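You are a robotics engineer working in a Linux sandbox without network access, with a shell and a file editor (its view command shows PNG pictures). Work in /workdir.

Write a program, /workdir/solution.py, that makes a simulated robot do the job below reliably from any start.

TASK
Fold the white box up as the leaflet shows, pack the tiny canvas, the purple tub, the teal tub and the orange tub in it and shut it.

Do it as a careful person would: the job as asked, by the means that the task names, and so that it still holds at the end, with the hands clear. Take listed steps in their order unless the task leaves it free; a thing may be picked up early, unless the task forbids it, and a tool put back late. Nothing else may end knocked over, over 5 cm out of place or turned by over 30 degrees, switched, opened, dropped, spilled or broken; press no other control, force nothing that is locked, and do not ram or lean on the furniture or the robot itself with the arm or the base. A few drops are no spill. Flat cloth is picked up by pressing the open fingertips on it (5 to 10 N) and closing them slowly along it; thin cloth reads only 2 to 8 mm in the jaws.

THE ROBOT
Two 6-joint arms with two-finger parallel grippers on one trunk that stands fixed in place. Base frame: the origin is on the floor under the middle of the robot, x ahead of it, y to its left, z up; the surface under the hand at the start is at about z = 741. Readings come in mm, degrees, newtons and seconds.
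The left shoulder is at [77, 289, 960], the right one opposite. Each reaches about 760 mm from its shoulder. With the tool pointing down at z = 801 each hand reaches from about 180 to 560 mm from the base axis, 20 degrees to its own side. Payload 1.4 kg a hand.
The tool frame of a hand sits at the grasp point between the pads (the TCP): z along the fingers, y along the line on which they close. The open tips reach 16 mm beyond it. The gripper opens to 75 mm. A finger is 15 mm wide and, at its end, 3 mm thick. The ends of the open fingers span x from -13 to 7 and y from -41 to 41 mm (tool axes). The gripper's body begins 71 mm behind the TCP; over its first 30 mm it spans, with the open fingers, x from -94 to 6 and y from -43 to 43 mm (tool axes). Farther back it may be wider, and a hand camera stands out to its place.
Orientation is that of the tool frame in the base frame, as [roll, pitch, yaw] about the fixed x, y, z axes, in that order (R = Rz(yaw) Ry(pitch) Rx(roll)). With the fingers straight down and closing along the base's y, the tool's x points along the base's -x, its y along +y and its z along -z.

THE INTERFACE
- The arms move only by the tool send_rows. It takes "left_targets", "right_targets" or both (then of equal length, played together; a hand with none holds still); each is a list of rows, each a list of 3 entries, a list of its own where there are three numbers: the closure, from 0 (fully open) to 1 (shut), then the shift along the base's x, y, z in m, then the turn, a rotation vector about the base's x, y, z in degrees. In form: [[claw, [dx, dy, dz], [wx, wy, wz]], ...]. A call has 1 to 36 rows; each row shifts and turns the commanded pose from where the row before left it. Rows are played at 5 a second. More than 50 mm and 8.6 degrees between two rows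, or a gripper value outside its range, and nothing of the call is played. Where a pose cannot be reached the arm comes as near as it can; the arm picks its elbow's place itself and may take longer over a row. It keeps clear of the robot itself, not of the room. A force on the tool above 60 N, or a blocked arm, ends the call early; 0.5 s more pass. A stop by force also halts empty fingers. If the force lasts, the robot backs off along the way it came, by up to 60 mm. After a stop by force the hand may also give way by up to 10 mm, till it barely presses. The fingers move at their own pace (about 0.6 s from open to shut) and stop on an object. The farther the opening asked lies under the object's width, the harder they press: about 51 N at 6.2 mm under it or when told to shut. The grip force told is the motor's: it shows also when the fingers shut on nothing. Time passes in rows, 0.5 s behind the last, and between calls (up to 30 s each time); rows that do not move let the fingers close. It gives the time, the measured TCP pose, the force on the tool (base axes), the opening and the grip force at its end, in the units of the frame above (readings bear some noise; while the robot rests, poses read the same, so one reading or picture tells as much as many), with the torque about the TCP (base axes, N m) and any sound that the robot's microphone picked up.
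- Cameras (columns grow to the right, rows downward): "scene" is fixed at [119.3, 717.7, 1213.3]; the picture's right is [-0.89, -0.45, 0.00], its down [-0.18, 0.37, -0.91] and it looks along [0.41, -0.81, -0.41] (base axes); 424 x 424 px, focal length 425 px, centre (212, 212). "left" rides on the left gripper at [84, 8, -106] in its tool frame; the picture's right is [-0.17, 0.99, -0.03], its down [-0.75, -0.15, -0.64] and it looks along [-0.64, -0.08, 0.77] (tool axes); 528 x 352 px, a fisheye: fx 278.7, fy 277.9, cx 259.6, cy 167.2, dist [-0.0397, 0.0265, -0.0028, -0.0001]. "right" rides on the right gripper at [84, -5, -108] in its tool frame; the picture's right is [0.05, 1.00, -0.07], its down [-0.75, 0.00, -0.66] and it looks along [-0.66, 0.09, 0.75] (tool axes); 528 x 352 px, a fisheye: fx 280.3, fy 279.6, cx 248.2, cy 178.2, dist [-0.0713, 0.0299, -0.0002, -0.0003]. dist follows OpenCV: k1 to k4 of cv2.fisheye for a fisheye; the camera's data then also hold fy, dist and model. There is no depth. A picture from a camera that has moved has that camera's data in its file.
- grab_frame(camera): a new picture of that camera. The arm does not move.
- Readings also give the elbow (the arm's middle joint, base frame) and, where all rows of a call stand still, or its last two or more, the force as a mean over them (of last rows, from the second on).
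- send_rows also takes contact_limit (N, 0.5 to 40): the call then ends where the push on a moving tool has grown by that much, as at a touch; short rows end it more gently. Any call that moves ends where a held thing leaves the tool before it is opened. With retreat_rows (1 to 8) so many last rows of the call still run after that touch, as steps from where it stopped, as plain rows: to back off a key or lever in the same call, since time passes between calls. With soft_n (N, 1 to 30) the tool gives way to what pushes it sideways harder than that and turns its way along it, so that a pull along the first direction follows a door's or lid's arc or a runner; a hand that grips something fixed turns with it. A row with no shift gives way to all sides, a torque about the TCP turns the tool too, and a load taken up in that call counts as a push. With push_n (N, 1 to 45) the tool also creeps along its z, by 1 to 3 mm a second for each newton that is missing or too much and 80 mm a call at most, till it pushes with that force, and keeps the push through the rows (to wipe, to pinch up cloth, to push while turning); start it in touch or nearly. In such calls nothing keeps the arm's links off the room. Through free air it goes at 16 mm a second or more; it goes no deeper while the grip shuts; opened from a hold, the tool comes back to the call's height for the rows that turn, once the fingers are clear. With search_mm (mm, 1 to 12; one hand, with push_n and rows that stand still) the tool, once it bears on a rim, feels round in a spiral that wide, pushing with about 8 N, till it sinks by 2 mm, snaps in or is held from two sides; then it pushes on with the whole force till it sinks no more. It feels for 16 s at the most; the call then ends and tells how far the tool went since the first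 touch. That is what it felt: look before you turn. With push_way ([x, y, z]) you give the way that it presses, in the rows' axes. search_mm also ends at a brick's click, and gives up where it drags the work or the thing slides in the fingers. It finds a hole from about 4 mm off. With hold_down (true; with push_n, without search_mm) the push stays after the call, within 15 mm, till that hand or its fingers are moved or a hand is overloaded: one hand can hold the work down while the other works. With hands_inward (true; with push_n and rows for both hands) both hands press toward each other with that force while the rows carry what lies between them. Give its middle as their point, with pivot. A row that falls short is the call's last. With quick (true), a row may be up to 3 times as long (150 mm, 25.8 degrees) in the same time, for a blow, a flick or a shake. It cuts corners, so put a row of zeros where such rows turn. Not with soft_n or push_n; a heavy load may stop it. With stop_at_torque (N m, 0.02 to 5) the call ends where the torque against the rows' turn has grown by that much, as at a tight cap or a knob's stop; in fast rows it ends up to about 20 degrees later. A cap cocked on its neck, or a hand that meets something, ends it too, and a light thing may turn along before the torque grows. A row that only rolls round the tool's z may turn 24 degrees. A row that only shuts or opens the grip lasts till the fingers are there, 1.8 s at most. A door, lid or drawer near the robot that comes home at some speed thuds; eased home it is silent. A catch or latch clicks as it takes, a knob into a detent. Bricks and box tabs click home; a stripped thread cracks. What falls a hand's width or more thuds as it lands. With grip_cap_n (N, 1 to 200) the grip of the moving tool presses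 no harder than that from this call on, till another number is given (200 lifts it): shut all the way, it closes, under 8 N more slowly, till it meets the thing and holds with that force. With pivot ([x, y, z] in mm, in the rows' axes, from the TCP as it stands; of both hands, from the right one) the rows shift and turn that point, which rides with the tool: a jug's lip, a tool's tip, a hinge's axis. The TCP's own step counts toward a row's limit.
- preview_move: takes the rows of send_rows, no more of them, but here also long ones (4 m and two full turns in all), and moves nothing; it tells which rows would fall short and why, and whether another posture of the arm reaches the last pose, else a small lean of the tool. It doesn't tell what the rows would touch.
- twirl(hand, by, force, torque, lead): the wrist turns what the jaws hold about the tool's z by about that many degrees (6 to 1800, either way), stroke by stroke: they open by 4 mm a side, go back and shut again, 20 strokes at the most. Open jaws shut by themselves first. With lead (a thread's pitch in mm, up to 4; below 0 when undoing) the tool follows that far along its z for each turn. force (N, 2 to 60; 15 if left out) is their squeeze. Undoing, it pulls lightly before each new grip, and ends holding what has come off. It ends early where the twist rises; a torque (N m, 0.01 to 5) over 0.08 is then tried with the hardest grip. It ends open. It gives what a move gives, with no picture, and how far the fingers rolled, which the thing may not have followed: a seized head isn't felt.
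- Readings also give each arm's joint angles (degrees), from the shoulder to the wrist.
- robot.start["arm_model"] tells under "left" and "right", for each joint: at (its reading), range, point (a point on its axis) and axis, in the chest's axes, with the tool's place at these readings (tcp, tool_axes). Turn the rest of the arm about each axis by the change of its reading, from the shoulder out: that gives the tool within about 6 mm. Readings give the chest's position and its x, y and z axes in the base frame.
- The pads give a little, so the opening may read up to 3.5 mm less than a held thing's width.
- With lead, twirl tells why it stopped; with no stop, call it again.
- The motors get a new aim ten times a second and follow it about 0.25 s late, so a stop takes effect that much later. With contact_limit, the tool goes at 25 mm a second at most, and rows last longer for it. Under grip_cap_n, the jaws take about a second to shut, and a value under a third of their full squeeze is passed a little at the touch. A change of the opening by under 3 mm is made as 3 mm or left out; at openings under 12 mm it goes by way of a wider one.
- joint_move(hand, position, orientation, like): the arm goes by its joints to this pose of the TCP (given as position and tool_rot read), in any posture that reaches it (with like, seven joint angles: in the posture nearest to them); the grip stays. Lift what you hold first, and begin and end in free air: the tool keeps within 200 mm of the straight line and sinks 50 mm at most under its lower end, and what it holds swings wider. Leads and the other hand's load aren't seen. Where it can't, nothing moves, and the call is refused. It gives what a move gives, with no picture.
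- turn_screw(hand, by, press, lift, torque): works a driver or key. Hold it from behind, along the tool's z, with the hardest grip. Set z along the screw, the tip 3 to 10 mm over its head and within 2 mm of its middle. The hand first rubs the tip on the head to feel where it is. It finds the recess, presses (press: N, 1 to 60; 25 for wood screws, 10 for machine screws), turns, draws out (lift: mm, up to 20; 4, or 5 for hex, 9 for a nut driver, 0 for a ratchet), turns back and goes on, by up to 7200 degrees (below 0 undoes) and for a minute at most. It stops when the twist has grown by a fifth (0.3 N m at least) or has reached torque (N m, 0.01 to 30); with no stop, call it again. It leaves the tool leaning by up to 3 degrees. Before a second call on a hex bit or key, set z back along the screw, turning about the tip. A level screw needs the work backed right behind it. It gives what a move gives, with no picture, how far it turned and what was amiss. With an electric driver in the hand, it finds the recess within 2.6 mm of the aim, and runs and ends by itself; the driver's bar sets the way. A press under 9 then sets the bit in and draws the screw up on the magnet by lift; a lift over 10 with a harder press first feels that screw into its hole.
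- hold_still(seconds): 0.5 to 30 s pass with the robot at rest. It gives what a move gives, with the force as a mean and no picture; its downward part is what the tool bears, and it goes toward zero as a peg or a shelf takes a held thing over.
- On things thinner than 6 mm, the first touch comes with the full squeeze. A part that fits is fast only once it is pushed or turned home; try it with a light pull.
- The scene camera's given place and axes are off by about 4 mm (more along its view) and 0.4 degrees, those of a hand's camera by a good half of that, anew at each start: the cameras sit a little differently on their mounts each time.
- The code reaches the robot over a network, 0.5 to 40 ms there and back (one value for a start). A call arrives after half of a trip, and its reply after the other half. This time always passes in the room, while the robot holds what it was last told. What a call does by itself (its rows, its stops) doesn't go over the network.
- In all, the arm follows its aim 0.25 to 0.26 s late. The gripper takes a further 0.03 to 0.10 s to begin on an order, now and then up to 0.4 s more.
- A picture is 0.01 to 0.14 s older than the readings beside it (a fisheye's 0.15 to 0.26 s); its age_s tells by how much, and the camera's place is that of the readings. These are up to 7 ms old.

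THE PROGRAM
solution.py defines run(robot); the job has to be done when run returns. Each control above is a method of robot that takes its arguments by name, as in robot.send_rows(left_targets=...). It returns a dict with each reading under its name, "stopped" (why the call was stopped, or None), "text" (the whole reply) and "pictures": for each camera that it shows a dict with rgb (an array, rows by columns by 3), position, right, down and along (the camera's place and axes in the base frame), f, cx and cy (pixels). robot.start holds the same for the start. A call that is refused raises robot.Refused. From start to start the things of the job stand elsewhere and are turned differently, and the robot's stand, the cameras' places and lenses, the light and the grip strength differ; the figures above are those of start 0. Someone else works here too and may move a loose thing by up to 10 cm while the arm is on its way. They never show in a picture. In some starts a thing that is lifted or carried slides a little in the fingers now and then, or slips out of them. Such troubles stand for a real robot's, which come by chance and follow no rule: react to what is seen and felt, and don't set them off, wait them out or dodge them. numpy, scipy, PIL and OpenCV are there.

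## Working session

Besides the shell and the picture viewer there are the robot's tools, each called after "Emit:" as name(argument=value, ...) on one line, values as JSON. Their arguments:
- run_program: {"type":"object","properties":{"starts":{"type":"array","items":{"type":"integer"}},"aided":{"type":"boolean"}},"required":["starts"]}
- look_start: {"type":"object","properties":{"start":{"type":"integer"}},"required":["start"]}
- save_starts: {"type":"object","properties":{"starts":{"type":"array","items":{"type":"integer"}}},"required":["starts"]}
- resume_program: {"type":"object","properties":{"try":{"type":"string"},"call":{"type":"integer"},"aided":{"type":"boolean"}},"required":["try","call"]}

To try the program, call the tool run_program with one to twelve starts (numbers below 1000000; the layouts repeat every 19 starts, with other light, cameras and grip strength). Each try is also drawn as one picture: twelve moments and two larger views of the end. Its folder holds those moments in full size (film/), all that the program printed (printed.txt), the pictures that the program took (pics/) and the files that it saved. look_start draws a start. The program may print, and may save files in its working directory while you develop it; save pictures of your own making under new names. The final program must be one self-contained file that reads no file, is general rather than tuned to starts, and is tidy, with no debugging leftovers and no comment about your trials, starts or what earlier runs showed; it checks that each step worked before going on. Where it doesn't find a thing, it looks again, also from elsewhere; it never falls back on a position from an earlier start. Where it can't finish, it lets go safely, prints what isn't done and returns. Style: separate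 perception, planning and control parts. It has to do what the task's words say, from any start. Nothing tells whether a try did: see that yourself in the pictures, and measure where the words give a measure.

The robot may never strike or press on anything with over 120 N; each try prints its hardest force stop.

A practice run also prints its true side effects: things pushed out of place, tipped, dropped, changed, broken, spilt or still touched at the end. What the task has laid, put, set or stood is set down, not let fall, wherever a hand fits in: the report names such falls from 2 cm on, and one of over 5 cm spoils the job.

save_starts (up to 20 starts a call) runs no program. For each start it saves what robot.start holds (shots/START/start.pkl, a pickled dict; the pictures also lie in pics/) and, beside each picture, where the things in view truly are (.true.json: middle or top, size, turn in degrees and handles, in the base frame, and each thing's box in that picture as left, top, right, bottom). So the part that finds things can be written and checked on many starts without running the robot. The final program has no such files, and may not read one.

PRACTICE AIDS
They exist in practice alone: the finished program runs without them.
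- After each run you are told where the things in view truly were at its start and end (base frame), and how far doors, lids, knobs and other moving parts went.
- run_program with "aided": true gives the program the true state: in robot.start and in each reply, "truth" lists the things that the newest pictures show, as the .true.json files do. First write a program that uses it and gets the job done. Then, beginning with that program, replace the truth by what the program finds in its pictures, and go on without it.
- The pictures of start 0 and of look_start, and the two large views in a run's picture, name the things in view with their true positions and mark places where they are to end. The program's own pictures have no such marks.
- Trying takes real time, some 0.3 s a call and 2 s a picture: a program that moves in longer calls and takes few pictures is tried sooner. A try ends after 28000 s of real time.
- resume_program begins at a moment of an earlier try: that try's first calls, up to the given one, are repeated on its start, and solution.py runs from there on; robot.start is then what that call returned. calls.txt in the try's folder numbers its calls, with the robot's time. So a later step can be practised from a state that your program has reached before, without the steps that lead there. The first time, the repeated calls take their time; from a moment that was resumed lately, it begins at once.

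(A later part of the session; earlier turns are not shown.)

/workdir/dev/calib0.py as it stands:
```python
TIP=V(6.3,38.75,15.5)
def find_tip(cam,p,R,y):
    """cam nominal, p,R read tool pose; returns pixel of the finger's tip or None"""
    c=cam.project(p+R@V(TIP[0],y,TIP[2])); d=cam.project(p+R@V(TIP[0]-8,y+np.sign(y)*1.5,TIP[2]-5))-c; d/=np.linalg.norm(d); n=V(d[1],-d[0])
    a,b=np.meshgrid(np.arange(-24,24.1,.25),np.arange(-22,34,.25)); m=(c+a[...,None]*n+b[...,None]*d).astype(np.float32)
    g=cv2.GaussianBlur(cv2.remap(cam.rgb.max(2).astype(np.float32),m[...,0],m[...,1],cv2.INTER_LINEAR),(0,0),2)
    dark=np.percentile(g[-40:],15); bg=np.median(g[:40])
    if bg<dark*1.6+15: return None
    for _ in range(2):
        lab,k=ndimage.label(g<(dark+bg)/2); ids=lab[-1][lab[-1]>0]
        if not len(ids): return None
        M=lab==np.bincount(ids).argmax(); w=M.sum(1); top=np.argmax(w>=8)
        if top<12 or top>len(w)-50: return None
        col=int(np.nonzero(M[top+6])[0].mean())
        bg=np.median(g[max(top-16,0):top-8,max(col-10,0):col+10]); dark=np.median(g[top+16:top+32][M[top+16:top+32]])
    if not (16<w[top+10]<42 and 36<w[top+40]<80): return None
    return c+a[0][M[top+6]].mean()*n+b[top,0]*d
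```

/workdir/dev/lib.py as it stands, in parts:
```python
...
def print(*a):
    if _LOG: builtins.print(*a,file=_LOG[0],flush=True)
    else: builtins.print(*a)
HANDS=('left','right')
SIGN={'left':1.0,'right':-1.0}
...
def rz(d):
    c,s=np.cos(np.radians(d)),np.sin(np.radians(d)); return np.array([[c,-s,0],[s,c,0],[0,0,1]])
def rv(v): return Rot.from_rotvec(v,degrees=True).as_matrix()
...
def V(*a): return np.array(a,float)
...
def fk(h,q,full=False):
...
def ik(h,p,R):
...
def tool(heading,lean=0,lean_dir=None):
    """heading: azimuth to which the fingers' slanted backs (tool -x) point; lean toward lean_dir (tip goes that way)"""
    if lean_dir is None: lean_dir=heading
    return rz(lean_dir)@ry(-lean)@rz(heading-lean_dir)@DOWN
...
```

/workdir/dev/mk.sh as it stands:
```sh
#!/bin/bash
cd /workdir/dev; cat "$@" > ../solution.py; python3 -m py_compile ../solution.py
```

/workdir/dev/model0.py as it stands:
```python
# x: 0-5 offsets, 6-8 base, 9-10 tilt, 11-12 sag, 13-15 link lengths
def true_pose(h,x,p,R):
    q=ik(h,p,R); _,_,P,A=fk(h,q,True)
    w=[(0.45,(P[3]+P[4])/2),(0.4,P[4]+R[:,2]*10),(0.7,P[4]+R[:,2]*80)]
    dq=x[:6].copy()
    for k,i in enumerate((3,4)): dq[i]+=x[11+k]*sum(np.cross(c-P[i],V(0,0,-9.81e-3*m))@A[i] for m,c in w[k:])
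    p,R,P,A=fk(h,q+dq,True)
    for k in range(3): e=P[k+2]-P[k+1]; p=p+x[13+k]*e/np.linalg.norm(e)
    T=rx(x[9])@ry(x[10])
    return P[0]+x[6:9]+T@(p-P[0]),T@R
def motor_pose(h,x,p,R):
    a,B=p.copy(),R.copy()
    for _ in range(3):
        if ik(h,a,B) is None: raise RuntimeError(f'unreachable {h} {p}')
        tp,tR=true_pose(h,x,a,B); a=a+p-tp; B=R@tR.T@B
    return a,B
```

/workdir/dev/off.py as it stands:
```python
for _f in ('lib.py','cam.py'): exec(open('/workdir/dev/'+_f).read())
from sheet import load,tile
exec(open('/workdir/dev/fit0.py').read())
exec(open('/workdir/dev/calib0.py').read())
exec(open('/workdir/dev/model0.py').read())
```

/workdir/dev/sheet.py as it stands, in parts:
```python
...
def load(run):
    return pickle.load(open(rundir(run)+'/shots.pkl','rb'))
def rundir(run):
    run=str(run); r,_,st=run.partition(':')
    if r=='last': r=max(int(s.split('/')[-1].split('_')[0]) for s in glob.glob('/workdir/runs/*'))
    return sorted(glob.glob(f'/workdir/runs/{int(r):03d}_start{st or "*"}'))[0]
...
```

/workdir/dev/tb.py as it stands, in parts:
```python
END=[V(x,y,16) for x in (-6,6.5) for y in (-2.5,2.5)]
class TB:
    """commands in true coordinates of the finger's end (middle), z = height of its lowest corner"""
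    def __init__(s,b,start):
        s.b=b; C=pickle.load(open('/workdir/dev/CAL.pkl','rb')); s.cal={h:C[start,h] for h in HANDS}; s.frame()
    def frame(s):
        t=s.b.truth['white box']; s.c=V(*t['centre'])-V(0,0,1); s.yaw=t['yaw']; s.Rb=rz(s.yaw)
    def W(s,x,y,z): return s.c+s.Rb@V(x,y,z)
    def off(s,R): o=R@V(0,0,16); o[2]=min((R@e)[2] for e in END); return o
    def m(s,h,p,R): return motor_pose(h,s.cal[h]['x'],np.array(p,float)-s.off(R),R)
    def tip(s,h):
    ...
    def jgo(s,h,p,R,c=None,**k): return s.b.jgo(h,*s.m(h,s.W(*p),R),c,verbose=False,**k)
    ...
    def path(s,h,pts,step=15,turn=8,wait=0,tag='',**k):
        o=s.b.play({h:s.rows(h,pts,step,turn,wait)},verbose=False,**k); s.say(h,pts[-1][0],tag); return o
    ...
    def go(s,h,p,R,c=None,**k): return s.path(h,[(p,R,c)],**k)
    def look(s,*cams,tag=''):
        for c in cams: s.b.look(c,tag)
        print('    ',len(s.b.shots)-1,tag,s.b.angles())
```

Emit:
run_program(starts=[0], aided=true)

```text
start 0: the program ran to its end; ended at 58 s after 47 calls; force stops 0; side effects: kit box is still touched; picture: runs/008_start0/film.png
truly, at the start (base frame, mm): white box middle [419.0, 14.0, 742.0], turned -178.0 degrees; tiny canvas middle [610.0, 36.0, 750.0], turned 74.0 degrees; white box inside top [419.0, 13.0, 743.0], turned -178.0 degrees; purple tub middle [638.0, -117.0, 756.0], turned -65.0 degrees; teal tub middle [730.0, 181.0, 756.0], turned -159.0 degrees; orange tub middle [679.0, -1.0, 756.0], turned 34.0 degrees; white box right back ear middle [310.0, -94.0, 742.0], turned to 0.0 degrees (shut 90.0, open 0.0); white box right lid wing middle [322.0, -200.0, 742.0], turned to 0.0 degrees (shut 90.0, open 0.0); white box back wall middle [422.0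, -92.0, 742.0], turned to -0.0 degrees (shut 90.0, open 0.0); white box right side middle [307.0, 11.0, 742.0], turned to -0.0 degrees (shut 90.0, open 0.0); white box right front ear middle [304.0, 117.0, 742.0], turned to -0.0 degrees (shut 90.0, open 0.0); white box lid middle [424.0, -194.0, 742.0], turned to 0.0 degrees (shut 90.0, open 0.0); white box front wall middle [416.0, 120.0, 742.0], turned to -0.0 degrees (shut 90.0, open 0.0); white box wall top middle [415.0, 148.0, 742.0], turned to -0.0 degrees (shut 90.0, open 0.0); white box inner wall middle [414.0, 176.0, 742.0], turned to -0.0 degrees (shut 90.0, open 0.0); white box left back ear middle [533.0, -88.0, 742.0], turned to 0.0 degrees (shut 90.0, open 0.0)
truly, at the end (base frame, mm): white box middle [420.0, 16.0, 742.0], turned -178.0 degrees; tiny canvas middle [610.0, 36.0, 750.0], turned 74.0 degrees; white box inside top [420.0, 14.0, 743.0], turned -178.0 degrees; purple tub middle [638.0, -117.0, 756.0], turned -65.0 degrees; teal tub middle [730.0, 181.0, 756.0], turned -159.0 degrees; orange tub middle [679.0, -1.0, 756.0], turned 34.0 degrees; white box back wall middle [423.0, -90.0, 742.0], turned to 0.0 degrees (shut 90.0, open 0.0); white box right side middle [308.0, 12.0, 742.0], turned to 0.0 degrees (shut 90.0, open 0.0); white box right front ear middle [305.0, 118.0, 742.0], turned to -0.0 degrees (shut 90.0, open 0.0); white box right back ear middle [312.0, -93.0, 742.0], turned to 0.0 degrees (shut 90.0, open 0.0); white box left back ear middle [535.0, -86.0, 742.0], turned to 0.0 degrees (shut 90.0, open 0.0); white box left side middle [532.0, 19.0, 742.0], turned to 0.0 degrees (shut 90.0, open 0.0); white box lid middle [427.0, -192.0, 742.0], turned to -0.0 degrees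 (shut 90.0, open 0.0); white box front wall middle [416.0, 121.0, 742.0], turned to -0.0 degrees (shut 90.0, open 0.0); white box right lid wing middle [324.0, -199.0, 742.0], turned to 0.0 degrees (shut 90.0, open 0.0); white box left lid wing middle [530.0, -192.0, 742.0], turned to 0.0 degrees (shut 90.0, open 0.0)
truly, parts that move: white box right back ear turns from 90 (shut) to 0 (open) degrees: 0 at the start, 0 to 0 on the way, 0 at the end; white box right lid wing turns from 90 (shut) to 0 (open) degrees: 0 at the start, 0 to 0 on the way, 0 at the end; white box back wall turns from 90 (shut) to 0 (open) degrees: -0 at the start, -0 to -0 on the way, 0 at the end; white box right side turns from 90 (shut) to 0 (open) degrees: -0 at the start, -0 to -0 on the way, 0 at the end; white box right front ear turns from 90 (shut) to 0 (open) degrees: -0 at the start, -0 to -0 on the way, -0 at the end; white box lid turns from 90 (shut) to 0 (open) degrees: 0 at the start, 0 to 0 on the way, -0 at the end; white box front wall turns from 90 (shut) to 0 (open) degrees: -0 at the start, -0 to -0 on the way, -0 at the end; white box wall top turns from 90 (shut) to 0 (open) degrees: -0 at the start, -0 to -0 on the way, -0 at the end
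```

```bash
cd /workdir/dev; ./lg; rm -f ../v/s.png; python3 sheet.py last "[0,1,5,6,8,10,12,13,15]"
```

```text
#3 t=6.8  r cmd [ 0. 55. 10.] at [-1.6 55.7 10.6] F [-0.   0.   1.1] gap 0.0
#4 t=8.0  r cmd [ 0. 55.  5.] at [-1.6 55.2  4.9] F [0.2 0.  0.9] gap 0.0
#5 t=9.1  r cmd [ 0. 55.  3.] at [-0.9 54.7  3.2] F [-0.2  0.1  0.9] gap 0.0
#6 t=10.3  r cmd [ 0. 55.  1.] at [-0.8 55.1  1.5] F [0.7 1.  2.8] gap 0.0
#7 t=11.4  r cmd [ 0. 55. -1.] at [-0.8 55.3  1.4] F [1.4 1.2 3.6] gap 0.0
#8 t=12.6  r cmd [ 0. 55. -3.] at [-1.1 55.4  0.5] F [2.2 1.9 8.6] gap 0.0
#9 t=13.7  r cmd [ 0. 55. -6.] at [-0.3 54.9 -0.3] F [ 2.8  3.5 14.6] gap 0.0
#10 t=15.2  l cmd [146. -45.  10.] at [145.2 -45.3  10.7] F [0.5 0.3 0.7] gap 0.0
#11 t=16.4  l cmd [146. -45.   5.] at [145.4 -45.6   5.7] F [0.1 0.4 0.9] gap 0.0
#12 t=17.5  l cmd [146. -45.   3.] at [145.6 -46.1   3.8] F [0.4 0.4 0.6] gap 0.0
#13 t=18.6  l cmd [146. -45.   1.] at [145.8 -46.    2. ] F [ 0.3 -0.3  0.6] gap 0.0
#14 t=19.8  l cmd [146. -45.  -1.] at [145.7 -46.2   0.4] F [ 0.2 -0.2  1.1] gap 0.0
#15 t=20.9  l cmd [146. -45.  -3.] at [145.8 -46.   -0.9] F [ 2.8 -1.8  5.6] gap 0.0
     1  box [419.0, 14.0, 742.0] -178.0 0 
#18 t=22.1  l cmd [142. -45.  -2.] at [144.8 -46.2  -0.7] F [ 3.9 -0.8  5.7] gap 0.0
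     2  box [419.0, 14.0, 742.0] -178.0 0 
#20 t=23.3  l cmd [139. -45.  -2.] at [144.5 -46.3  -0.8] F [ 6.5 -1.7 10.5] gap 0.0
     3  box [419.0, 14.0, 742.0] -178.0 0 
#22 t=24.5  l cmd [136. -45.  -2.] at [144.4 -46.9  -1.4] F [10.6 -4.6 19.7] gap 0.0
     4  box [419.0, 14.0, 742.0] -178.0 0 
#24 t=25.6  l cmd [133. -45.  -2.] at [144.3 -47.1  -1.7] F [12.7 -4.6 26.5] gap 0.0
     5  box [419.0, 15.0, 742.0] -178.0 0 
#26 t=26.8  l cmd [133.3 -45.    7.2] at [137.  -46.8   4.9] F [-0.6  0.8 -0.7] gap 0.0
     6 a10 box [419.0, 15.0, 742.0] -178.0 0 
#28 t=27.8  l cmd [131.2 -45.   14.2] at [132.6 -43.9  14.1] F [-0.1 -0.2 -2.4] gap 0.0
     7 a20 box [419.0, 15.0, 742.0] -178.0 0 
#30 t=29.0  l cmd [125.7 -45.   23.7] at [125.2 -44.5  23.5] F [ 0.5 -0.7 -1.1] gap 0.0
     8 a35 box [419.0, 15.0, 742.0] -178.0 0 
#32 t=30.1  l cmd [117.6 -45.   31.7] at [118.8 -44.4  31.5] F [ 0.7 -0.8  0. ] gap 0.0
     9 a50 box [419.0, 15.0, 742.0] -178.0 0 
#34 t=31.5  l cmd [103.7 -45.   38.9] at [104.5 -45.4  38.8] F [1.2 0.5 0.1] gap 0.0
     10 a70 box [419.0, 15.0, 742.0] -178.0 0 
#36 t=33.1  l cmd [ 88.  -45.   41.4] at [ 88.1 -44.9  41.4] F [ 0.7 -1.3  0.4] gap 0.0
     11 a90 box [419.0, 15.0, 742.0] -178.0 0 
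#38 t=34.7  l cmd [ 72.3 -45.   38.9] at [ 71.  -44.6  38.9] F [ 1.2 -0.9  0.8] gap 0.0
     12 a110 box [419.0, 15.0, 742.0] -178.0 0 
     13  box [419.0, 15.0, 742.0] -178.0 0 
#41 t=37.3  l cmd [150. -45.  45.] at [149.3 -44.2  46.4] F [-0.9  0.6  0. ] gap 0.0
     15  box [419.0, 15.0, 742.0] -178.0 0 
     16  box [420.0, 15.0, 742.0] -178.0 0 
     17  box [420.0, 16.0, 742.0] -178.0 0 
```

View /workdir/v/s.png

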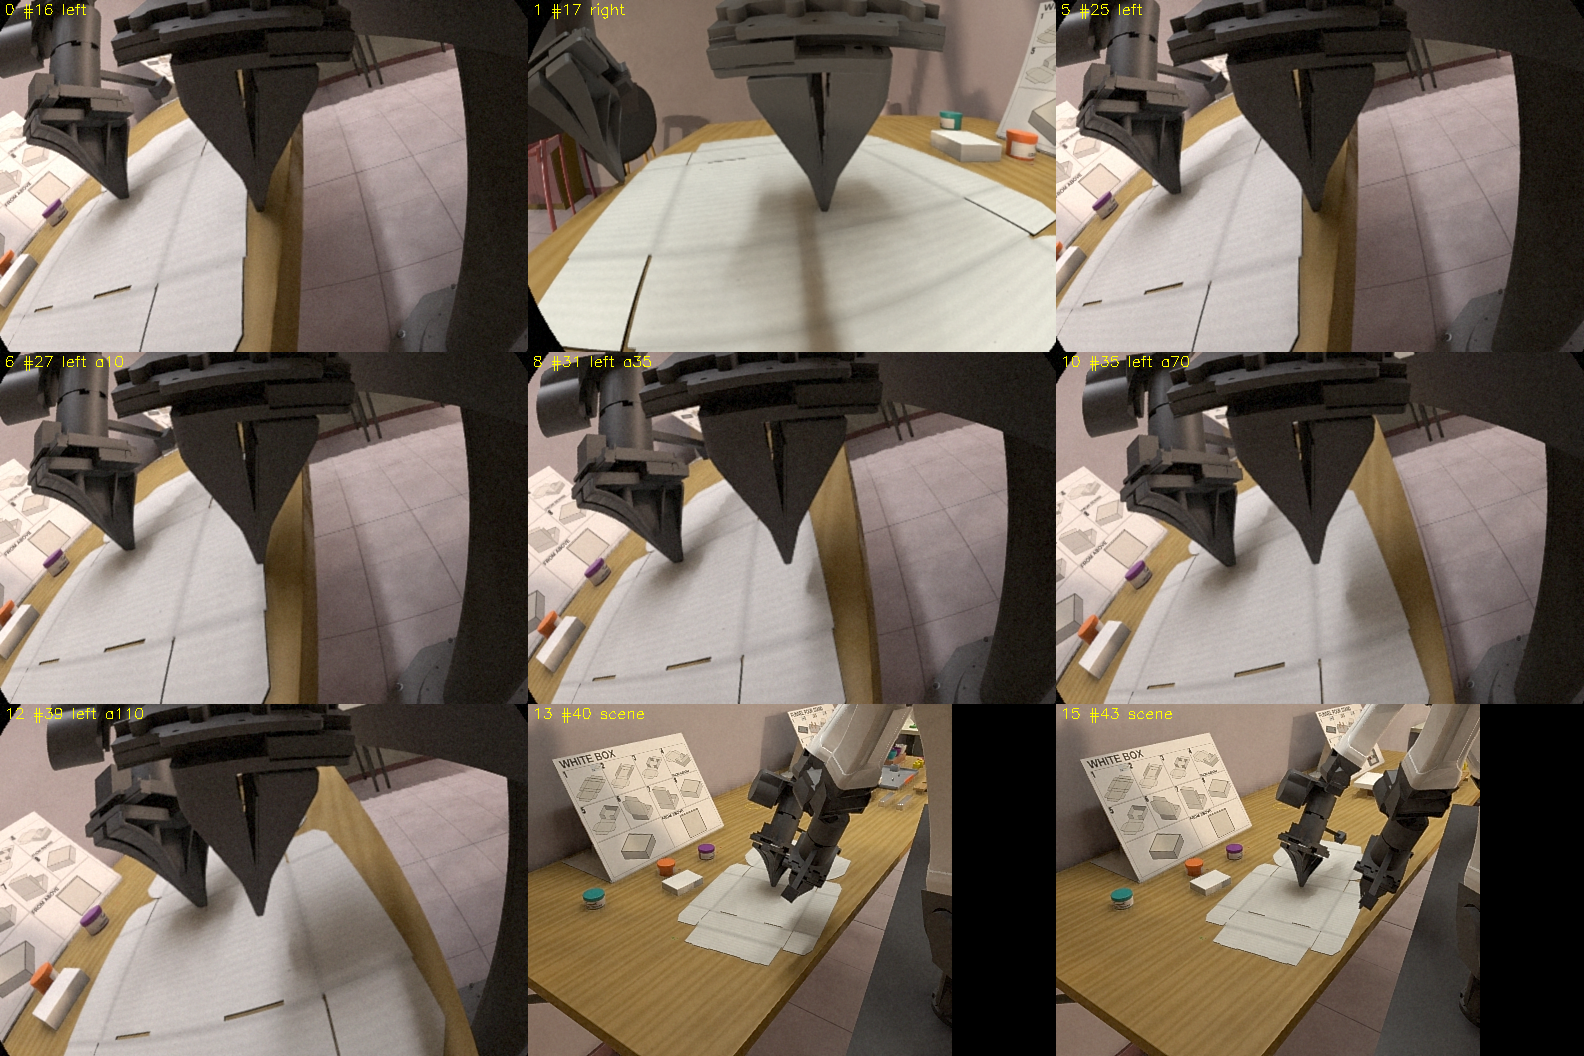

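```bash
cd /workdir/dev; python3 - <<'EOF'
s=open('tb.py').read()
s=s.replace("s.frame()\n","s.frame(); s.fy={h:0 for h in HANDS}\n",1)
s=s.replace("    def off(s,R): o=R@V(0,0,16); o[2]=min((R@e)[2] for e in END); return o","""    def off(s,R,h):
        y=s.fy[h]; o=R@V(0,y,16); E=END if y==0 else [V(x,y+np.sign(y)*k,16) for x in (-6,6.5) for k in (0,2.5)]
        o[2]=min((R@e)[2] for e in E); return o""").replace("s.off(R)","s.off(R,h)")
open('tb.py','w').write(s)
EOF
cat > e3.py <<'EOF'
def main(b):
    t=TB(b,0); t.c=V(418.7,14.1,741); t.Rb=rz(-178.41)
    RH=tool(80,35); L='left'
    t.jgo('left',(150,-45,40),tool(-88.4,15,0),0); t.jgo('right',(-30,60,40),RH,1)
    for z in (5,-3): t.go('right',(-30,60,z),RH,wait=2)
    for lean,how in ((6,'close'),(15,'close'),(28,'close'),(40,'close'),(6,'move'),(15,'move')):
        R=tool(-88.4,lean,1.6); t.fy[L]=37.5*np.sign(-R[0,1]); print('==',lean,how)
        t.go(L,(143,-45,10),R,0,wait=2); t.go(L,(143,-45,-1.5),R,step=4,wait=1)
        if how=='close': c=0.27; x=143; t.go(L,(143,-45,-1.5),R,c,wait=1)
        else: c=0; x=133; t.go(L,(133,-45,-1.),R,step=2)
        t.look(L,tag=f'{lean}{how}')
        t.go(L,(x,-45,5),R,step=2); t.look(L)
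        t.go(L,(x-2,-45,14),R,step=3); t.look(L)
        t.go(L,(x+12,-45,14),R,step=3); t.look(L)
        t.path(L,[((x+12,-45,30),R,0),((128,-45,30),R,0),((128,-45,1),R,0),((128,-45,1),R,0),((128,-45,20),R,0)]); t.look(L)
EOF
./mk.sh lib.py model0.py tb.py e3.py
```

```text
(no output)
```

Emit:
run_program(starts=[0], aided=true)

```text
start 0: the program ran to its end; ended at 2 s after 1 calls; force stops 0; side effects: none; picture: runs/009_start0/film.png
truly, at the start (base frame, mm): white box middle [419.0, 14.0, 742.0], turned -178.0 degrees; tiny canvas middle [610.0, 36.0, 750.0], turned 74.0 degrees; white box inside top [419.0, 13.0, 743.0], turned -178.0 degrees; purple tub middle [638.0, -117.0, 756.0], turned -65.0 degrees; teal tub middle [730.0, 181.0, 756.0], turned -159.0 degrees; orange tub middle [679.0, -1.0, 756.0], turned 34.0 degrees; white box right back ear middle [310.0, -94.0, 742.0], turned to 0.0 degrees (shut 90.0, open 0.0); white box right lid wing middle [322.0, -200.0, 742.0], turned to 0.0 degrees (shut 90.0, open 0.0); white box back wall middle [422.0, -92.0, 742.0], turned to -0.0 degrees (shut 90.0, open 0.0); white box right side middle [307.0, 11.0, 742.0], turned to -0.0 degrees (shut 90.0, open 0.0); white box right front ear middle [304.0, 117.0, 742.0], turned to -0.0 degrees (shut 90.0, open 0.0); white box lid middle [424.0, -194.0, 742.0], turned to 0.0 degrees (shut 90.0, open 0.0); white box front wall middle [416.0, 120.0, 742.0], turned to -0.0 degrees (shut 90.0, open 0.0); white box wall top middle [415.0, 148.0, 742.0], turned to -0.0 degrees (shut 90.0, open 0.0); white box inner wall middle [414.0, 176.0, 742.0], turned to -0.0 degrees (shut 90.0, open 0.0); white box left back ear middle [533.0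, -88.0, 742.0], turned to 0.0 degrees (shut 90.0, open 0.0)
truly, at the end (base frame, mm): white box middle [419.0, 14.0, 742.0], turned -178.0 degrees; tiny canvas middle [610.0, 36.0, 750.0], turned 74.0 degrees; white box inside top [419.0, 13.0, 743.0], turned -178.0 degrees; purple tub middle [638.0, -117.0, 756.0], turned -65.0 degrees; teal tub middle [730.0, 181.0, 756.0], turned -159.0 degrees; orange tub middle [679.0, -1.0, 756.0], turned 34.0 degrees; white box right front ear middle [304.0, 117.0, 742.0], turned to -0.0 degrees (shut 90.0, open 0.0); white box right side middle [307.0, 11.0, 742.0], turned to -0.0 degrees (shut 90.0, open 0.0); white box front wall middle [416.0, 120.0, 742.0], turned to -0.0 degrees (shut 90.0, open 0.0); white box wall top middle [415.0, 148.0, 742.0], turned to -0.0 degrees (shut 90.0, open 0.0); white box inner wall middle [414.0, 176.0, 742.0], turned to -0.0 degrees (shut 90.0, open 0.0); white box right back ear middle [310.0, -94.0, 742.0], turned to 0.0 degrees (shut 90.0, open 0.0); white box right lid wing middle [322.0, -200.0, 742.0], turned to 0.0 degrees (shut 90.0, open 0.0); white box back wall middle [422.0, -92.0, 742.0], turned to -0.0 degrees (shut 90.0, open 0.0); white box lid middle [424.0, -194.0, 742.0], turned to 0.0 degrees (shut 90.0, open 0.0); white box left front ear middle [527.0, 124.0, 742.0], turned to -0.0 degrees (shut 90.0, open 0.0)
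truly, parts that move: white box right back ear turns from 90 (shut) to 0 (open) degrees: 0 at the start, 0 to 0 on the way, 0 at the end; white box right lid wing turns from 90 (shut) to 0 (open) degrees: 0 at the start, 0 to 0 on the way, 0 at the end; white box back wall turns from 90 (shut) to 0 (open) degrees: -0 at the start, -0 to -0 on the way, -0 at the end; white box right side turns from 90 (shut) to 0 (open) degrees: -0 at the start, -0 to -0 on the way, -0 at the end; white box right front ear turns from 90 (shut) to 0 (open) degrees: -0 at the start, -0 to -0 on the way, -0 at the end; white box lid turns from 90 (shut) to 0 (open) degrees: 0 at the start, 0 to 0 on the way, 0 at the end; white box front wall turns from 90 (shut) to 0 (open) degrees: -0 at the start, -0 to -0 on the way, -0 at the end; white box wall top turns from 90 (shut) to 0 (open) degrees: -0 at the start, -0 to -0 on the way, -0 at the end
```

```bash
cd /workdir/dev; ./lg | sed 's/box \[[^]]*\] -178.0 0//'
```

```text
#1 t=2.0 left cmd [264.8  54.3 797.3] err [31.5 20.4 82.3] [-6.3  6.  42.9] F [-0.8  1.8  0.5] gap 74.9 ['left hand out of reach, approached as far as the arm can: row 7 (row 7: the arm would meet the other arm; short by 14.0 mm and 6.0 degrees)']
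ERR short
```

```bash
cd /workdir/dev; cat > coll.py <<'EOF'
CAPS=[(0,[0,1.5,13,0,12,-62,7]),(0,[-12,3,0,-45,12,-45,7]),(0,[0,20,-68,-90,20,-68,12]),(2,[-20,22,-88,-70,22,-88,24]),(2,[-20,-22,-88,-70,-22,-88,24]),(2,[-44,0,-100,-44,0,-170,36]),(2,[-10,0,-132,88,0,-113,13]),(3,[24,0,-6,0,0,-6,28]),(4,[72,0,-6,71,0,26,30]),(4,[50,0,40,0,0,74,36]),(5,[5,0,0,-200,0,50,44])]
def capsules(h,p,R,c):
    q=ik(h,p,R); _,_,P,A=fk(h,q,True); g=37.5*(1-c); s=SIGN[h]
    u=(P[3]-P[4])/74; f=(P[3]-P[2])/L2
    F=[np.c_[R,p+R[:,1]*g],np.c_[R*[1,-1,1],p-R[:,1]*g],np.c_[R,p],np.c_[s*A[4],np.cross(-R[:,2],s*A[4]),-R[:,2],P[4]],np.c_[s*A[4],A[3],u,P[4]],np.c_[f,A[3],np.cross(f,A[3]),P[3]]]
    return np.array([np.r_[F[k]@np.r_[x[:3],1],F[k]@np.r_[x[3:6],1],x[6]] for k,x in CAPS+[(1,x) for k,x in CAPS if k==0]])
def segd(a0,a1,b0,b1):
    d1=a1-a0;d2=b1-b0;r=a0-b0; a=(d1*d1).sum(-1)+1e-9;e=(d2*d2).sum(-1)+1e-9;f=(d2*r).sum(-1);c=(d1*r).sum(-1);b=(d1*d2).sum(-1)
    s=np.clip((b*f-c*e)/(a*e-b*b+1e-9),0,1); t=np.clip((b*s+f)/e,0,1); s=np.clip((b*t-c)/a,0,1)
    return np.linalg.norm(r+d1*s[...,None]-d2*t[...,None],axis=-1)
def arm_gap(a,b,which=False):
    d=segd(a[:,None,:3],a[:,None,3:6],b[None,:,:3],b[None,:,3:6])-a[:,None,6]-b[None,:,6]
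    return (d.min(),np.unravel_index(d.argmin(),d.shape)) if which else d.min()
def body_gap(a,B=(135,820,895)):
    P=a[:,None,:3]+(a[:,None,3:6]-a[:,None,:3])*np.linspace(0,1,5)[:,None]
    return (np.hypot(np.maximum(P[...,0]-B[0],0),np.maximum(np.maximum(B[1]-P[...,2],P[...,2]-B[2]),0))-a[:,None,6]).min()
EOF
echo "exec(open('/workdir/dev/coll.py').read())" >> off.py; python3 - <<'EOF'
from off import *
import re
X=[]
for paths,t in pickle.load(open('../runs/006_start0/coll.pkl','rb')):
    m=re.findall(r'\(row (\d+): ([^;]*);',t)
    if len(paths)==1 and m and 'body' in t and int(m[0][0])>6:
        h=list(paths)[0];k=int(m[0][0]); X.append((capsules(h,*paths[h][k-1])+capsules(h,*paths[h][k-2]))/2)
r=least_squares(lambda B:[body_gap(a,B) for a in X],[135,820,895],loss='soft_l1',f_scale=3); print(len(X),r.x,np.percentile(r.fun,[0,2,10,50,90,98,100]))
G=[]
for paths,t in pickle.load(open('../runs/007_start0/coll.pkl','rb')):
    m=re.findall(r'\(row (\d+): ([^;]*);',t)
    if m and 'other arm' in t and int(m[0][0])>6: k=int(m[0][0]); G.append(arm_gap(*[capsules(h,*paths[h][k-1]) for h in HANDS]))
print(np.percentile(G,[0,2,10,50,90,98,100]))
EOF
```

```text
329 [ 159.6 -400.9  860.1] [-13.   -9.4  -7.   -0.4   6.2  27.3  63.7]
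[-35.  -23.1 -17.4  -6.7   1.6   5.8  29.8]
```

```bash
cd /workdir/dev; sed -i 's/B=(135,820,895)/B=(160,785,860)/' coll.py; cat > dry.py <<'EOF'
import sys,os
from off import *
import importlib.util
class Fake:
    class Refused(Exception): pass
    def __init__(s,o):
        s.start=o; s.o=dict(o); s.n=0; s.bad=0
        s.S={h:[V(*o[h+'_position']),Rot.from_euler('xyz',o[h+'_tool_rot'],degrees=True).as_matrix(),1-o[h+'_finger_gap']/75] for h in HANDS}
    def send_rows(s,left_targets=None,right_targets=None,**k):
        s.n+=1; T=dict(left=left_targets,right=right_targets); w=(99,0);bd=99
        for i in range(len(left_targets or right_targets)):
            for h in HANDS:
                if T[h]: c,d,r=T[h][i]; s.S[h]=[s.S[h][0]+V(*d)*1000,rv(r)@s.S[h][1],c]
            C=[capsules(h,*s.S[h]) for h in HANDS]; g=arm_gap(*C,True); w=min(w,g,key=lambda x:x[0]); bd=min(bd,*map(body_gap,C))
        if w[0]<3 or bd<6: print('call',s.n,'arm gap %.0f'%w[0],np.array(w[1]),'body %.0f'%bd,s.S['left'][0],s.S['right'][0])
        for h in HANDS: s.o[h+'_position']=list(s.S[h][0]); s.o[h+'_tool_rot']=list(Rot.from_matrix(s.S[h][1]).as_euler('xyz',degrees=True)); s.o[h+'_finger_gap']=75*(1-s.S[h][2])
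        s.o['text']='t:'; return dict(s.o)
    def grab_frame(s,camera): s.n+=1; return dict(pictures={camera:None})
    def hold_still(s,seconds): s.n+=1; return dict(s.o)
a=sys.argv[1] if len(sys.argv)>1 else '0'
if len(sys.argv)>2:
    s=[x for x in load(a) if x['n']<=int(sys.argv[2])][-1]; o=dict(s['o']); o['truth']=list(s['truth'].values())
else:
    import json
    o=pickle.load(open(f'/workdir/shots/{a}/start.pkl','rb')); o['truth']=json.load(open(f'/workdir/shots/{a}/pics/000_scene.true.json'))['things']
os.makedirs('/tmp/dry',exist_ok=True); os.chdir('/tmp/dry'); g={}; exec(open('/workdir/solution.py').read(),g); f=Fake(o); g['run'](f); print('calls',f.n,[l for l in open('log.txt') if l.startswith('ERR')])
EOF
python3 - <<'EOF'
s=open('e3.py').read()
s=s.replace("    t.jgo('left',(150,-45,40),tool(-88.4,15,0),0)","    b.jgo('right',[380,-200,930],tool(30)); t.jgo('left',(150,-45,40),tool(-88.4,15,0),0)")
open('e3.py','w').write(s)
EOF
./mk.sh lib.py model0.py tb.py e3.py; python3 dry.py
```

```text
calls 77 []
```

Emit:
run_program(starts=[0], aided=true)

```text
start 0: the program ran to its end; ended at 75 s after 77 calls; force stops 0; side effects: kit box is still touched; picture: runs/010_start0/film.png
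truly, at the start (base frame, mm): white box middle [419.0, 14.0, 742.0], turned -178.0 degrees; tiny canvas middle [610.0, 36.0, 750.0], turned 74.0 degrees; white box inside top [419.0, 13.0, 743.0], turned -178.0 degrees; purple tub middle [638.0, -117.0, 756.0], turned -65.0 degrees; teal tub middle [730.0, 181.0, 756.0], turned -159.0 degrees; orange tub middle [679.0, -1.0, 756.0], turned 34.0 degrees; white box right back ear middle [310.0, -94.0, 742.0], turned to 0.0 degrees (shut 90.0, open 0.0); white box right lid wing middle [322.0, -200.0, 742.0], turned to 0.0 degrees (shut 90.0, open 0.0); white box back wall middle [422.0, -92.0, 742.0], turned to -0.0 degrees (shut 90.0, open 0.0); white box right side middle [307.0, 11.0, 742.0], turned to -0.0 degrees (shut 90.0, open 0.0); white box right front ear middle [304.0, 117.0, 742.0], turned to -0.0 degrees (shut 90.0, open 0.0); white box lid middle [424.0, -194.0, 742.0], turned to 0.0 degrees (shut 90.0, open 0.0); white box front wall middle [416.0, 120.0, 742.0], turned to -0.0 degrees (shut 90.0, open 0.0); white box wall top middle [415.0, 148.0, 742.0], turned to -0.0 degrees (shut 90.0, open 0.0); white box inner wall middle [414.0, 176.0, 742.0], turned to -0.0 degrees (shut 90.0, open 0.0); white box left back ear middle [533.0, -88.0, 742.0], turned to 0.0 degrees (shut 90.0, open 0.0)
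truly, at the end (base frame, mm): white box middle [422.0, 16.0, 742.0], turned -179.0 degrees; tiny canvas middle [610.0, 36.0, 750.0], turned 74.0 degrees; white box inside top [422.0, 15.0, 743.0], turned -179.0 degrees; purple tub middle [638.0, -117.0, 756.0], turned -65.0 degrees; teal tub middle [730.0, 181.0, 756.0], turned -159.0 degrees; orange tub middle [679.0, -1.0, 756.0], turned 34.0 degrees; white box back wall middle [423.0, -90.0, 742.0], turned to 0.0 degrees (shut 90.0, open 0.0); white box right side middle [310.0, 14.0, 742.0], turned to 0.0 degrees (shut 90.0, open 0.0); white box right front ear middle [308.0, 121.0, 742.0], turned to 0.0 degrees (shut 90.0, open 0.0); white box left back ear middle [535.0, -87.0, 742.0], turned to 0.1 degrees (shut 90.0, open 0.0); white box left side middle [534.0, 18.0, 742.0], turned to 0.0 degrees (shut 90.0, open 0.0); white box front wall middle [420.0, 122.0, 742.0], turned to 0.0 degrees (shut 90.0, open 0.0); white box lid middle [425.0, -192.0, 742.0], turned to -0.0 degrees (shut 90.0, open 0.0); white box wall top middle [420.0, 150.0, 742.0], turned to -0.0 degrees (shut 90.0, open 0.0); white box right back ear middle [311.0, -91.0, 742.0], turned to 0.1 degrees (shut 90.0, open 0.0); white box left lid wing middle [528.0, -194.0, 742.0], turned to 0.0 degrees (shut 90.0, open 0.0)
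truly, parts that move: white box right back ear turns from 90 (shut) to 0 (open) degrees: 0 at the start, 0 to 0.1 on the way, 0.1 at the end; white box right lid wing turns from 90 (shut) to 0 (open) degrees: 0 at the start, 0 to 0 on the way, 0 at the end; white box back wall turns from 90 (shut) to 0 (open) degrees: -0 at the start, -0 to -0 on the way, 0 at the end; white box right side turns from 90 (shut) to 0 (open) degrees: -0 at the start, -0 to -0 on the way, 0 at the end; white box right front ear turns from 90 (shut) to 0 (open) degrees: -0 at the start, -0 to -0 on the way, 0 at the end; white box lid turns from 90 (shut) to 0 (open) degrees: 0 at the start, 0 to 0 on the way, -0 at the end; white box front wall turns from 90 (shut) to 0 (open) degrees: -0 at the start, -0 to -0 on the way, 0 at the end; white box wall top turns from 90 (shut) to 0 (open) degrees: -0 at the start, -0 to -0 on the way, -0 at the end
```

```bash
cd /workdir/dev; ./lg | sed 's/box \[[^]]*\] -178.0 0//' | tr -s ' ' | perl -0pe 's/\n (\d+)/ |$1/g'
```

```text
bash: perl: command not found
```

```bash
cd /workdir/dev; cat > lg <<'EOF'
#!/usr/bin/env python3
import sys,re
sys.path.insert(0,'/workdir/dev')
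from sheet import rundir
s=open(rundir(sys.argv[1] if len(sys.argv)>1 else 'last')+'/log.txt').read()
s=re.sub(r'\n {3,}',' |',s); s=re.sub(r' +',' ',s).replace('[ ','[').replace(' ]',']').replace('. ',' ').replace('.]',']').replace('.0,','').replace('.0]',']')
print(s)
EOF
./lg | head -34; rm -f ../v/s.png; python3 sheet.py last "[0,1,5,6,10,15]"
```

```text
#1 t=1.4 right cmd [380 -200 930] err [0.6 0.9 1.9] [-0 -0 -0.3] F [0.3 -0.3 0.2] gap 74.9 
#4 t=8.2 r cmd [-30 60 5] at [-31 61.7 7.1] F [0.2 0.2 0.8] gap 0.0
#5 t=9.3 r cmd [-30 60 -3] at [-30.4 61.3 1] F [2 2.9 7.7] gap 0.0
== 6 close
#6 t=11.1 l cmd [143 -45 10] at [142.2 -44.3 11] F [0.8 -0.9 0.3] gap 74.9
#7 t=12.4 l cmd [143 -45 -1.5] at [142.2 -44.5 0.7] F [0.4 -0.6 0.3] gap 74.9
#8 t=13.5 l cmd [143 -45 -1.5] at [144.1 -45.4 0.3] F [1.5 -0.6 0.6] gap 55.0 |0 6close box [421 15 742] -179.0 0 
#10 t=14.9 l cmd [143 -45 5] at [143.2 -44.9 4.3] F [-0.9 0.7 -0.4] gap 55.0 |1 box [421 15 742] -179.0 0 
#12 t=16.3 l cmd [141 -45 14] at [141.5 -44.3 13.8] F [0.1 0.4 -0.5] gap 55.0 |2 box [421 15 742] -179.0 0 
#14 t=17.9 l cmd [155 -45 14] at [154.8 -46.6 13.8] F [-1.1 1 -0.1] gap 55.0 |3 box [421 15 742] -179.0 0 
#16 t=20.2 l cmd [128 -45 20] at [128.9 -46.4 18.7] F [-1 0 -1.8] gap 74.9 |4 box [421 15 742] -179.0 0 
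== 15 close
#18 t=21.6 l cmd [143 -45 10] at [143.7 -46 10] F [-0 0.3 -0.3] gap 74.9
#19 t=23.0 l cmd [143 -45 -1.5] at [143.2 -44.9 0.7] F [0.6 -0.1 -0.1] gap 74.9
#20 t=24.1 l cmd [143 -45 -1.5] at [143.4 -45 0.4] F [0.6 -1 0.7] gap 55.0 |5 15close box [421 15 742] -179.0 0 
#22 t=25.5 l cmd [143 -45 5] at [143.3 -44.6 5.2] F [-1.1 0.8 -0.6] gap 55.0 |6 box [421 15 742] -179.0 0 
#24 t=26.9 l cmd [141 -45 14] at [140.3 -44.5 13.1] F [0.1 1.3 -1.7] gap 55.0 |7 box [421 15 742] -179.0 0 
#26 t=28.4 l cmd [155 -45 14] at [154.8 -45.5 13.5] F [-1.3 1.1 -0.7] gap 55.0 |8 box [421 15 742] -179.0 0 
#28 t=30.8 l cmd [128 -45 20] at [126.9 -45 18.4] F [0.1 0.4 -1.9] gap 74.9 |9 box [421 15 742] -179.0 0 
== 28 close
#30 t=32.2 l cmd [143 -45 10] at [143.9 -45.9 9.3] F [-0.3 1.5 -0.8] gap 74.9
#31 t=33.5 l cmd [143 -45 -1.5] at [143.3 -45 0] F [1.1 -0.9 3.7] gap 74.9
#32 t=34.6 l cmd [143 -45 -1.5] at [142.9 -45.1 -1.1] F [0.5 -0.3 0.8] gap 55.0 |10 28close box [421 15 742] -179.0 0 
#34 t=36.0 l cmd [143 -45 5] at [143.1 -44.9 4.2] F [-0.8 0.6 0.1] gap 55.0 |11 box [421 15 742] -179.0 0 
#36 t=37.4 l cmd [141 -45 14] at [141.2 -44.7 13.8] F [-0 2.3 -0.4] gap 55.0 |12 box [421 15 742] -179.0 0 
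#38 t=39.0 l cmd [155 -45 14] at [154.9 -44.4 12.5] F [-1.1 1.5 -0.2] gap 55.0 |13 box [421 15 742] -179.0 0 
#40 t=41.4 l cmd [128 -45 20] at [126.8 -45.3 17.4] F [-0.5 1.5 -1.3] gap 74.9 |14 box [421 16 742] -179.0 0 
== 40 close
#42 t=42.7 l cmd [143 -45 10] at [141.9 -43.9 9.7] F [-0.1 -0.1 0.6] gap 74.9
#43 t=44.1 l cmd [143 -45 -1.5] at [142.5 -45.5 -0.5] F [2 -1.2 5.1] gap 74.9
#44 t=45.2 l cmd [143 -45 -1.5] at [142.7 -46.3 -1.4] F [0.4 -0.3 1.9] gap 54.7 |15 40close box [421 16 742] -179.0 0 
#46 t=46.6 l cmd [143 -45 5] at [143 -45.6 4.9] F [-0.9 -0.3 -2.2] gap 54.7 |16 box [421 16 742] -179.0 0 
#48 t=48.0 l cmd [141 -45 14] at [140.7 -46 13.5] F [0.5 -0.8 -0.4] gap 54.7 |17 box [421 16 742] -179.0 0 
#50 t=49.5 l cmd [155 -45 14] at [156.2 -44.1 12.5] F [-0.8 -0.6 -0.6] gap 54.7 |18 box [421 16 742] -179.0 0 
```

View /workdir/v/s.png

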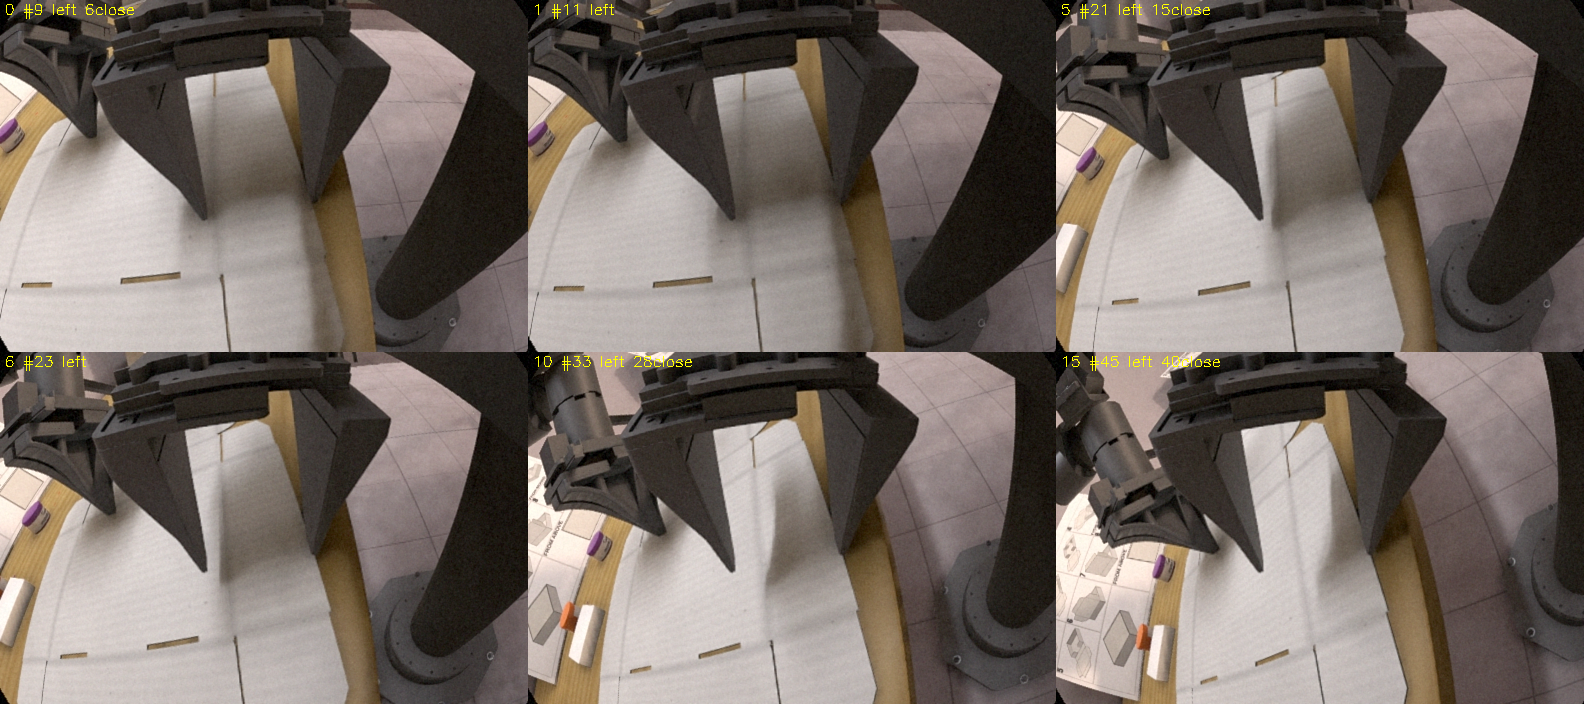

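```bash
cd /workdir/dev; cat > e3.py <<'EOF'
def main(b):
    t=TB(b,0); t.c=V(418.7,14.1,741); t.Rb=rz(-178.41); L='left'
    b.jgo('right',[330,-190,800],tool(90,30))
    R=lambda a: tool(-88.4,-a,1.6)
    t.fy[L]=37.5*np.sign(R(0)[0,1]); sg=np.sign(t.fy[L])
    t.jgo(L,(68,-20,30),R(-1.2),0)
    t.go(L,(68,-20,8),R(-1.2),0,wait=2); t.go(L,(68,-20,-2.5),R(-1.2),step=4,wait=1); t.look(L,'right')
    t.go(L,(70,-20,-2.5),R(-1.2),0.25,wait=3,grip_cap_n=8); t.look(L)
    for a in (3,8,15,25,35):
        t.go(L,(70,-20,-2.5),R(a),0.25+a/100,turn=2); t.look(L,tag=f'{a}')
    t.look('right')
EOF
./mk.sh lib.py model0.py tb.py e3.py; python3 dry.py
```

```text
calls 16 ['ERR unreachable left [326.1  31.1 777.3] [ 40.   71.9  47.   90.   65.9 -56. ]\n']
```

Emit:
run_program(starts=[0], aided=true)

```text
start 0: the program ran to its end; ended at 16 s after 16 calls; force stops 0; side effects: the hand isn't clear of kit box; picture: runs/011_start0/film.png
truly, at the start (base frame, mm): white box middle [419.0, 14.0, 742.0], turned -178.0 degrees; tiny canvas middle [610.0, 36.0, 750.0], turned 74.0 degrees; white box inside top [419.0, 13.0, 743.0], turned -178.0 degrees; purple tub middle [638.0, -117.0, 756.0], turned -65.0 degrees; teal tub middle [730.0, 181.0, 756.0], turned -159.0 degrees; orange tub middle [679.0, -1.0, 756.0], turned 34.0 degrees; white box right back ear middle [310.0, -94.0, 742.0], turned to 0.0 degrees (shut 90.0, open 0.0); white box right lid wing middle [322.0, -200.0, 742.0], turned to 0.0 degrees (shut 90.0, open 0.0); white box back wall middle [422.0, -92.0, 742.0], turned to -0.0 degrees (shut 90.0, open 0.0); white box right side middle [307.0, 11.0, 742.0], turned to -0.0 degrees (shut 90.0, open 0.0); white box right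 front ear middle [304.0, 117.0, 742.0], turned to -0.0 degrees (shut 90.0, open 0.0); white box lid middle [424.0, -194.0, 742.0], turned to 0.0 degrees (shut 90.0, open 0.0); white box front wall middle [416.0, 120.0, 742.0], turned to -0.0 degrees (shut 90.0, open 0.0); white box wall top middle [415.0, 148.0, 742.0], turned to -0.0 degrees (shut 90.0, open 0.0); white box inner wall middle [414.0, 176.0, 742.0], turned to -0.0 degrees (shut 90.0, open 0.0); white box left back ear middle [533.0, -88.0, 742.0], turned to 0.0 degrees (shut 90.0, open 0.0)
truly, at the end (base frame, mm): white box middle [421.0, 13.0, 742.0], turned -179.0 degrees; tiny canvas middle [610.0, 36.0, 750.0], turned 74.0 degrees; white box inside top [421.0, 12.0, 743.0], turned -179.0 degrees; purple tub middle [638.0, -117.0, 756.0], turned -65.0 degrees; teal tub middle [730.0, 181.0, 756.0], turned -159.0 degrees; orange tub middle [679.0, -1.0, 756.0], turned 34.0 degrees; white box right side middle [309.0, 11.0, 742.0], turned to 0.7 degrees (shut 90.0, open 0.0); white box right lid wing middle [323.0, -200.0, 742.0], turned to 0.0 degrees (shut 90.0, open 0.0); white box right front ear middle [307.0, 117.0, 742.0], turned to 0.0 degrees (shut 90.0, open 0.0); white box lid middle [426.0, -194.0, 742.0], turned to -0.0 degrees (shut 90.0, open 0.0); white box right back ear middle [312.0, -94.0, 742.0], turned to 0.0 degrees (shut 90.0, open 0.0); white box front wall middle [419.0, 119.0, 742.0], turned to 0.1 degrees (shut 90.0, open 0.0); white box back wall middle [424.0, -92.0, 742.0], turned to 0.0 degrees (shut 90.0, open 0.0); white box lid flap middle [428.0, -292.0, 742.0], turned to 0.0 degrees (shut 90.0, open 0.0); white box wall top middle [418.0, 148.0, 742.0], turned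 to 0.0 degrees (shut 90.0, open 0.0); white box inner wall middle [418.0, 176.0, 742.0], turned to 0.0 degrees (shut 90.0, open 0.0)
truly, parts that move: white box right back ear turns from 90 (shut) to 0 (open) degrees: 0 at the start, 0 to 0 on the way, 0 at the end; white box right lid wing turns from 90 (shut) to 0 (open) degrees: 0 at the start, 0 to 0 on the way, 0 at the end; white box back wall turns from 90 (shut) to 0 (open) degrees: -0 at the start, -0 to -0 on the way, 0 at the end; white box right side turns from 90 (shut) to 0 (open) degrees: -0 at the start, -0 to 0.7 on the way, 0.7 at the end; white box right front ear turns from 90 (shut) to 0 (open) degrees: -0 at the start, -0 to -0 on the way, 0 at the end; white box lid turns from 90 (shut) to 0 (open) degrees: 0 at the start, 0 to 0 on the way, -0 at the end; white box front wall turns from 90 (shut) to 0 (open) degrees: -0 at the start, -0 to 0.1 on the way, 0.1 at the end; white box wall top turns from 90 (shut) to 0 (open) degrees: -0 at the start, -0 to -0 on the way, 0 at the end
```

```bash
cd /workdir/dev; ./lg; rm -f ../v/s.png; python3 sheet.py last "[0,1,2,5,7,8]"
```

```text
#1 t=3.0 right cmd [330 -190 800] err [1 0.9 0.2] [-0.1 0.2 -0.3] F [1.3 0 0.1] gap 74.9 
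#3 t=7.1 l cmd [68 -20 8] at [67.3 -20.7 8.9] F [0.1 -0.4 0.7] gap 74.9
#4 t=8.4 l cmd [68 -20 -2.5] at [66.8 -20.7 1.6] F [0.6 -0.1 6.7] gap 74.9 |1 box [419 14 742] -178.0 0 
#7 t=9.9 l cmd [70 -20 -2.5] at [68.4 -21.1 1.9] F [0 1.1 8.8] gap 60.8 |2 box [420 14 742] -179.0 0 
#9 t=11.6 l cmd [70 -20 -2.5] at [69.1 -21.1 1.1] F [1.6 -1.2 4.2] gap 54.7 |3 3 box [421 13 742] -179.0 0 rs=1
#11 t=12.8 l cmd [70 -20 -2.5] at [68.7 -20.9 0.6] F [1.3 -1.7 2.9] gap 51.5 |4 8 box [421 13 742] -179.0 0 rs=1
#13 t=14.1 l cmd [70 -20 -2.5] at [68.6 -19.6 -1.2] F [1.3 -1.9 0.9] gap 45.8 |5 15 box [421 13 742] -179.0 0 rs=1
#15 t=15.9 l cmd [70 -20 -2.5] at [69.8 -19 -1.5] F [1.8 -0.9 0.3] gap 36.8 |6 25 box [421 13 742] -179.0 0 rs=1
ERR unreachable left [326.1 31.1 777.3] [40 71.9 47 90 65.9 -56]
Traceback (most recent call last):
  File "/workdir/dev/sheet.py", line 17, in <module>
    s=S[k]; im=s['pic']['rgb'][:,:,::-1]
      ~^^^
IndexError: list index out of range
```

View /workdir/v/s.png

```text
The path /workdir/v/s.png does not exist. Please provide a valid path.
```

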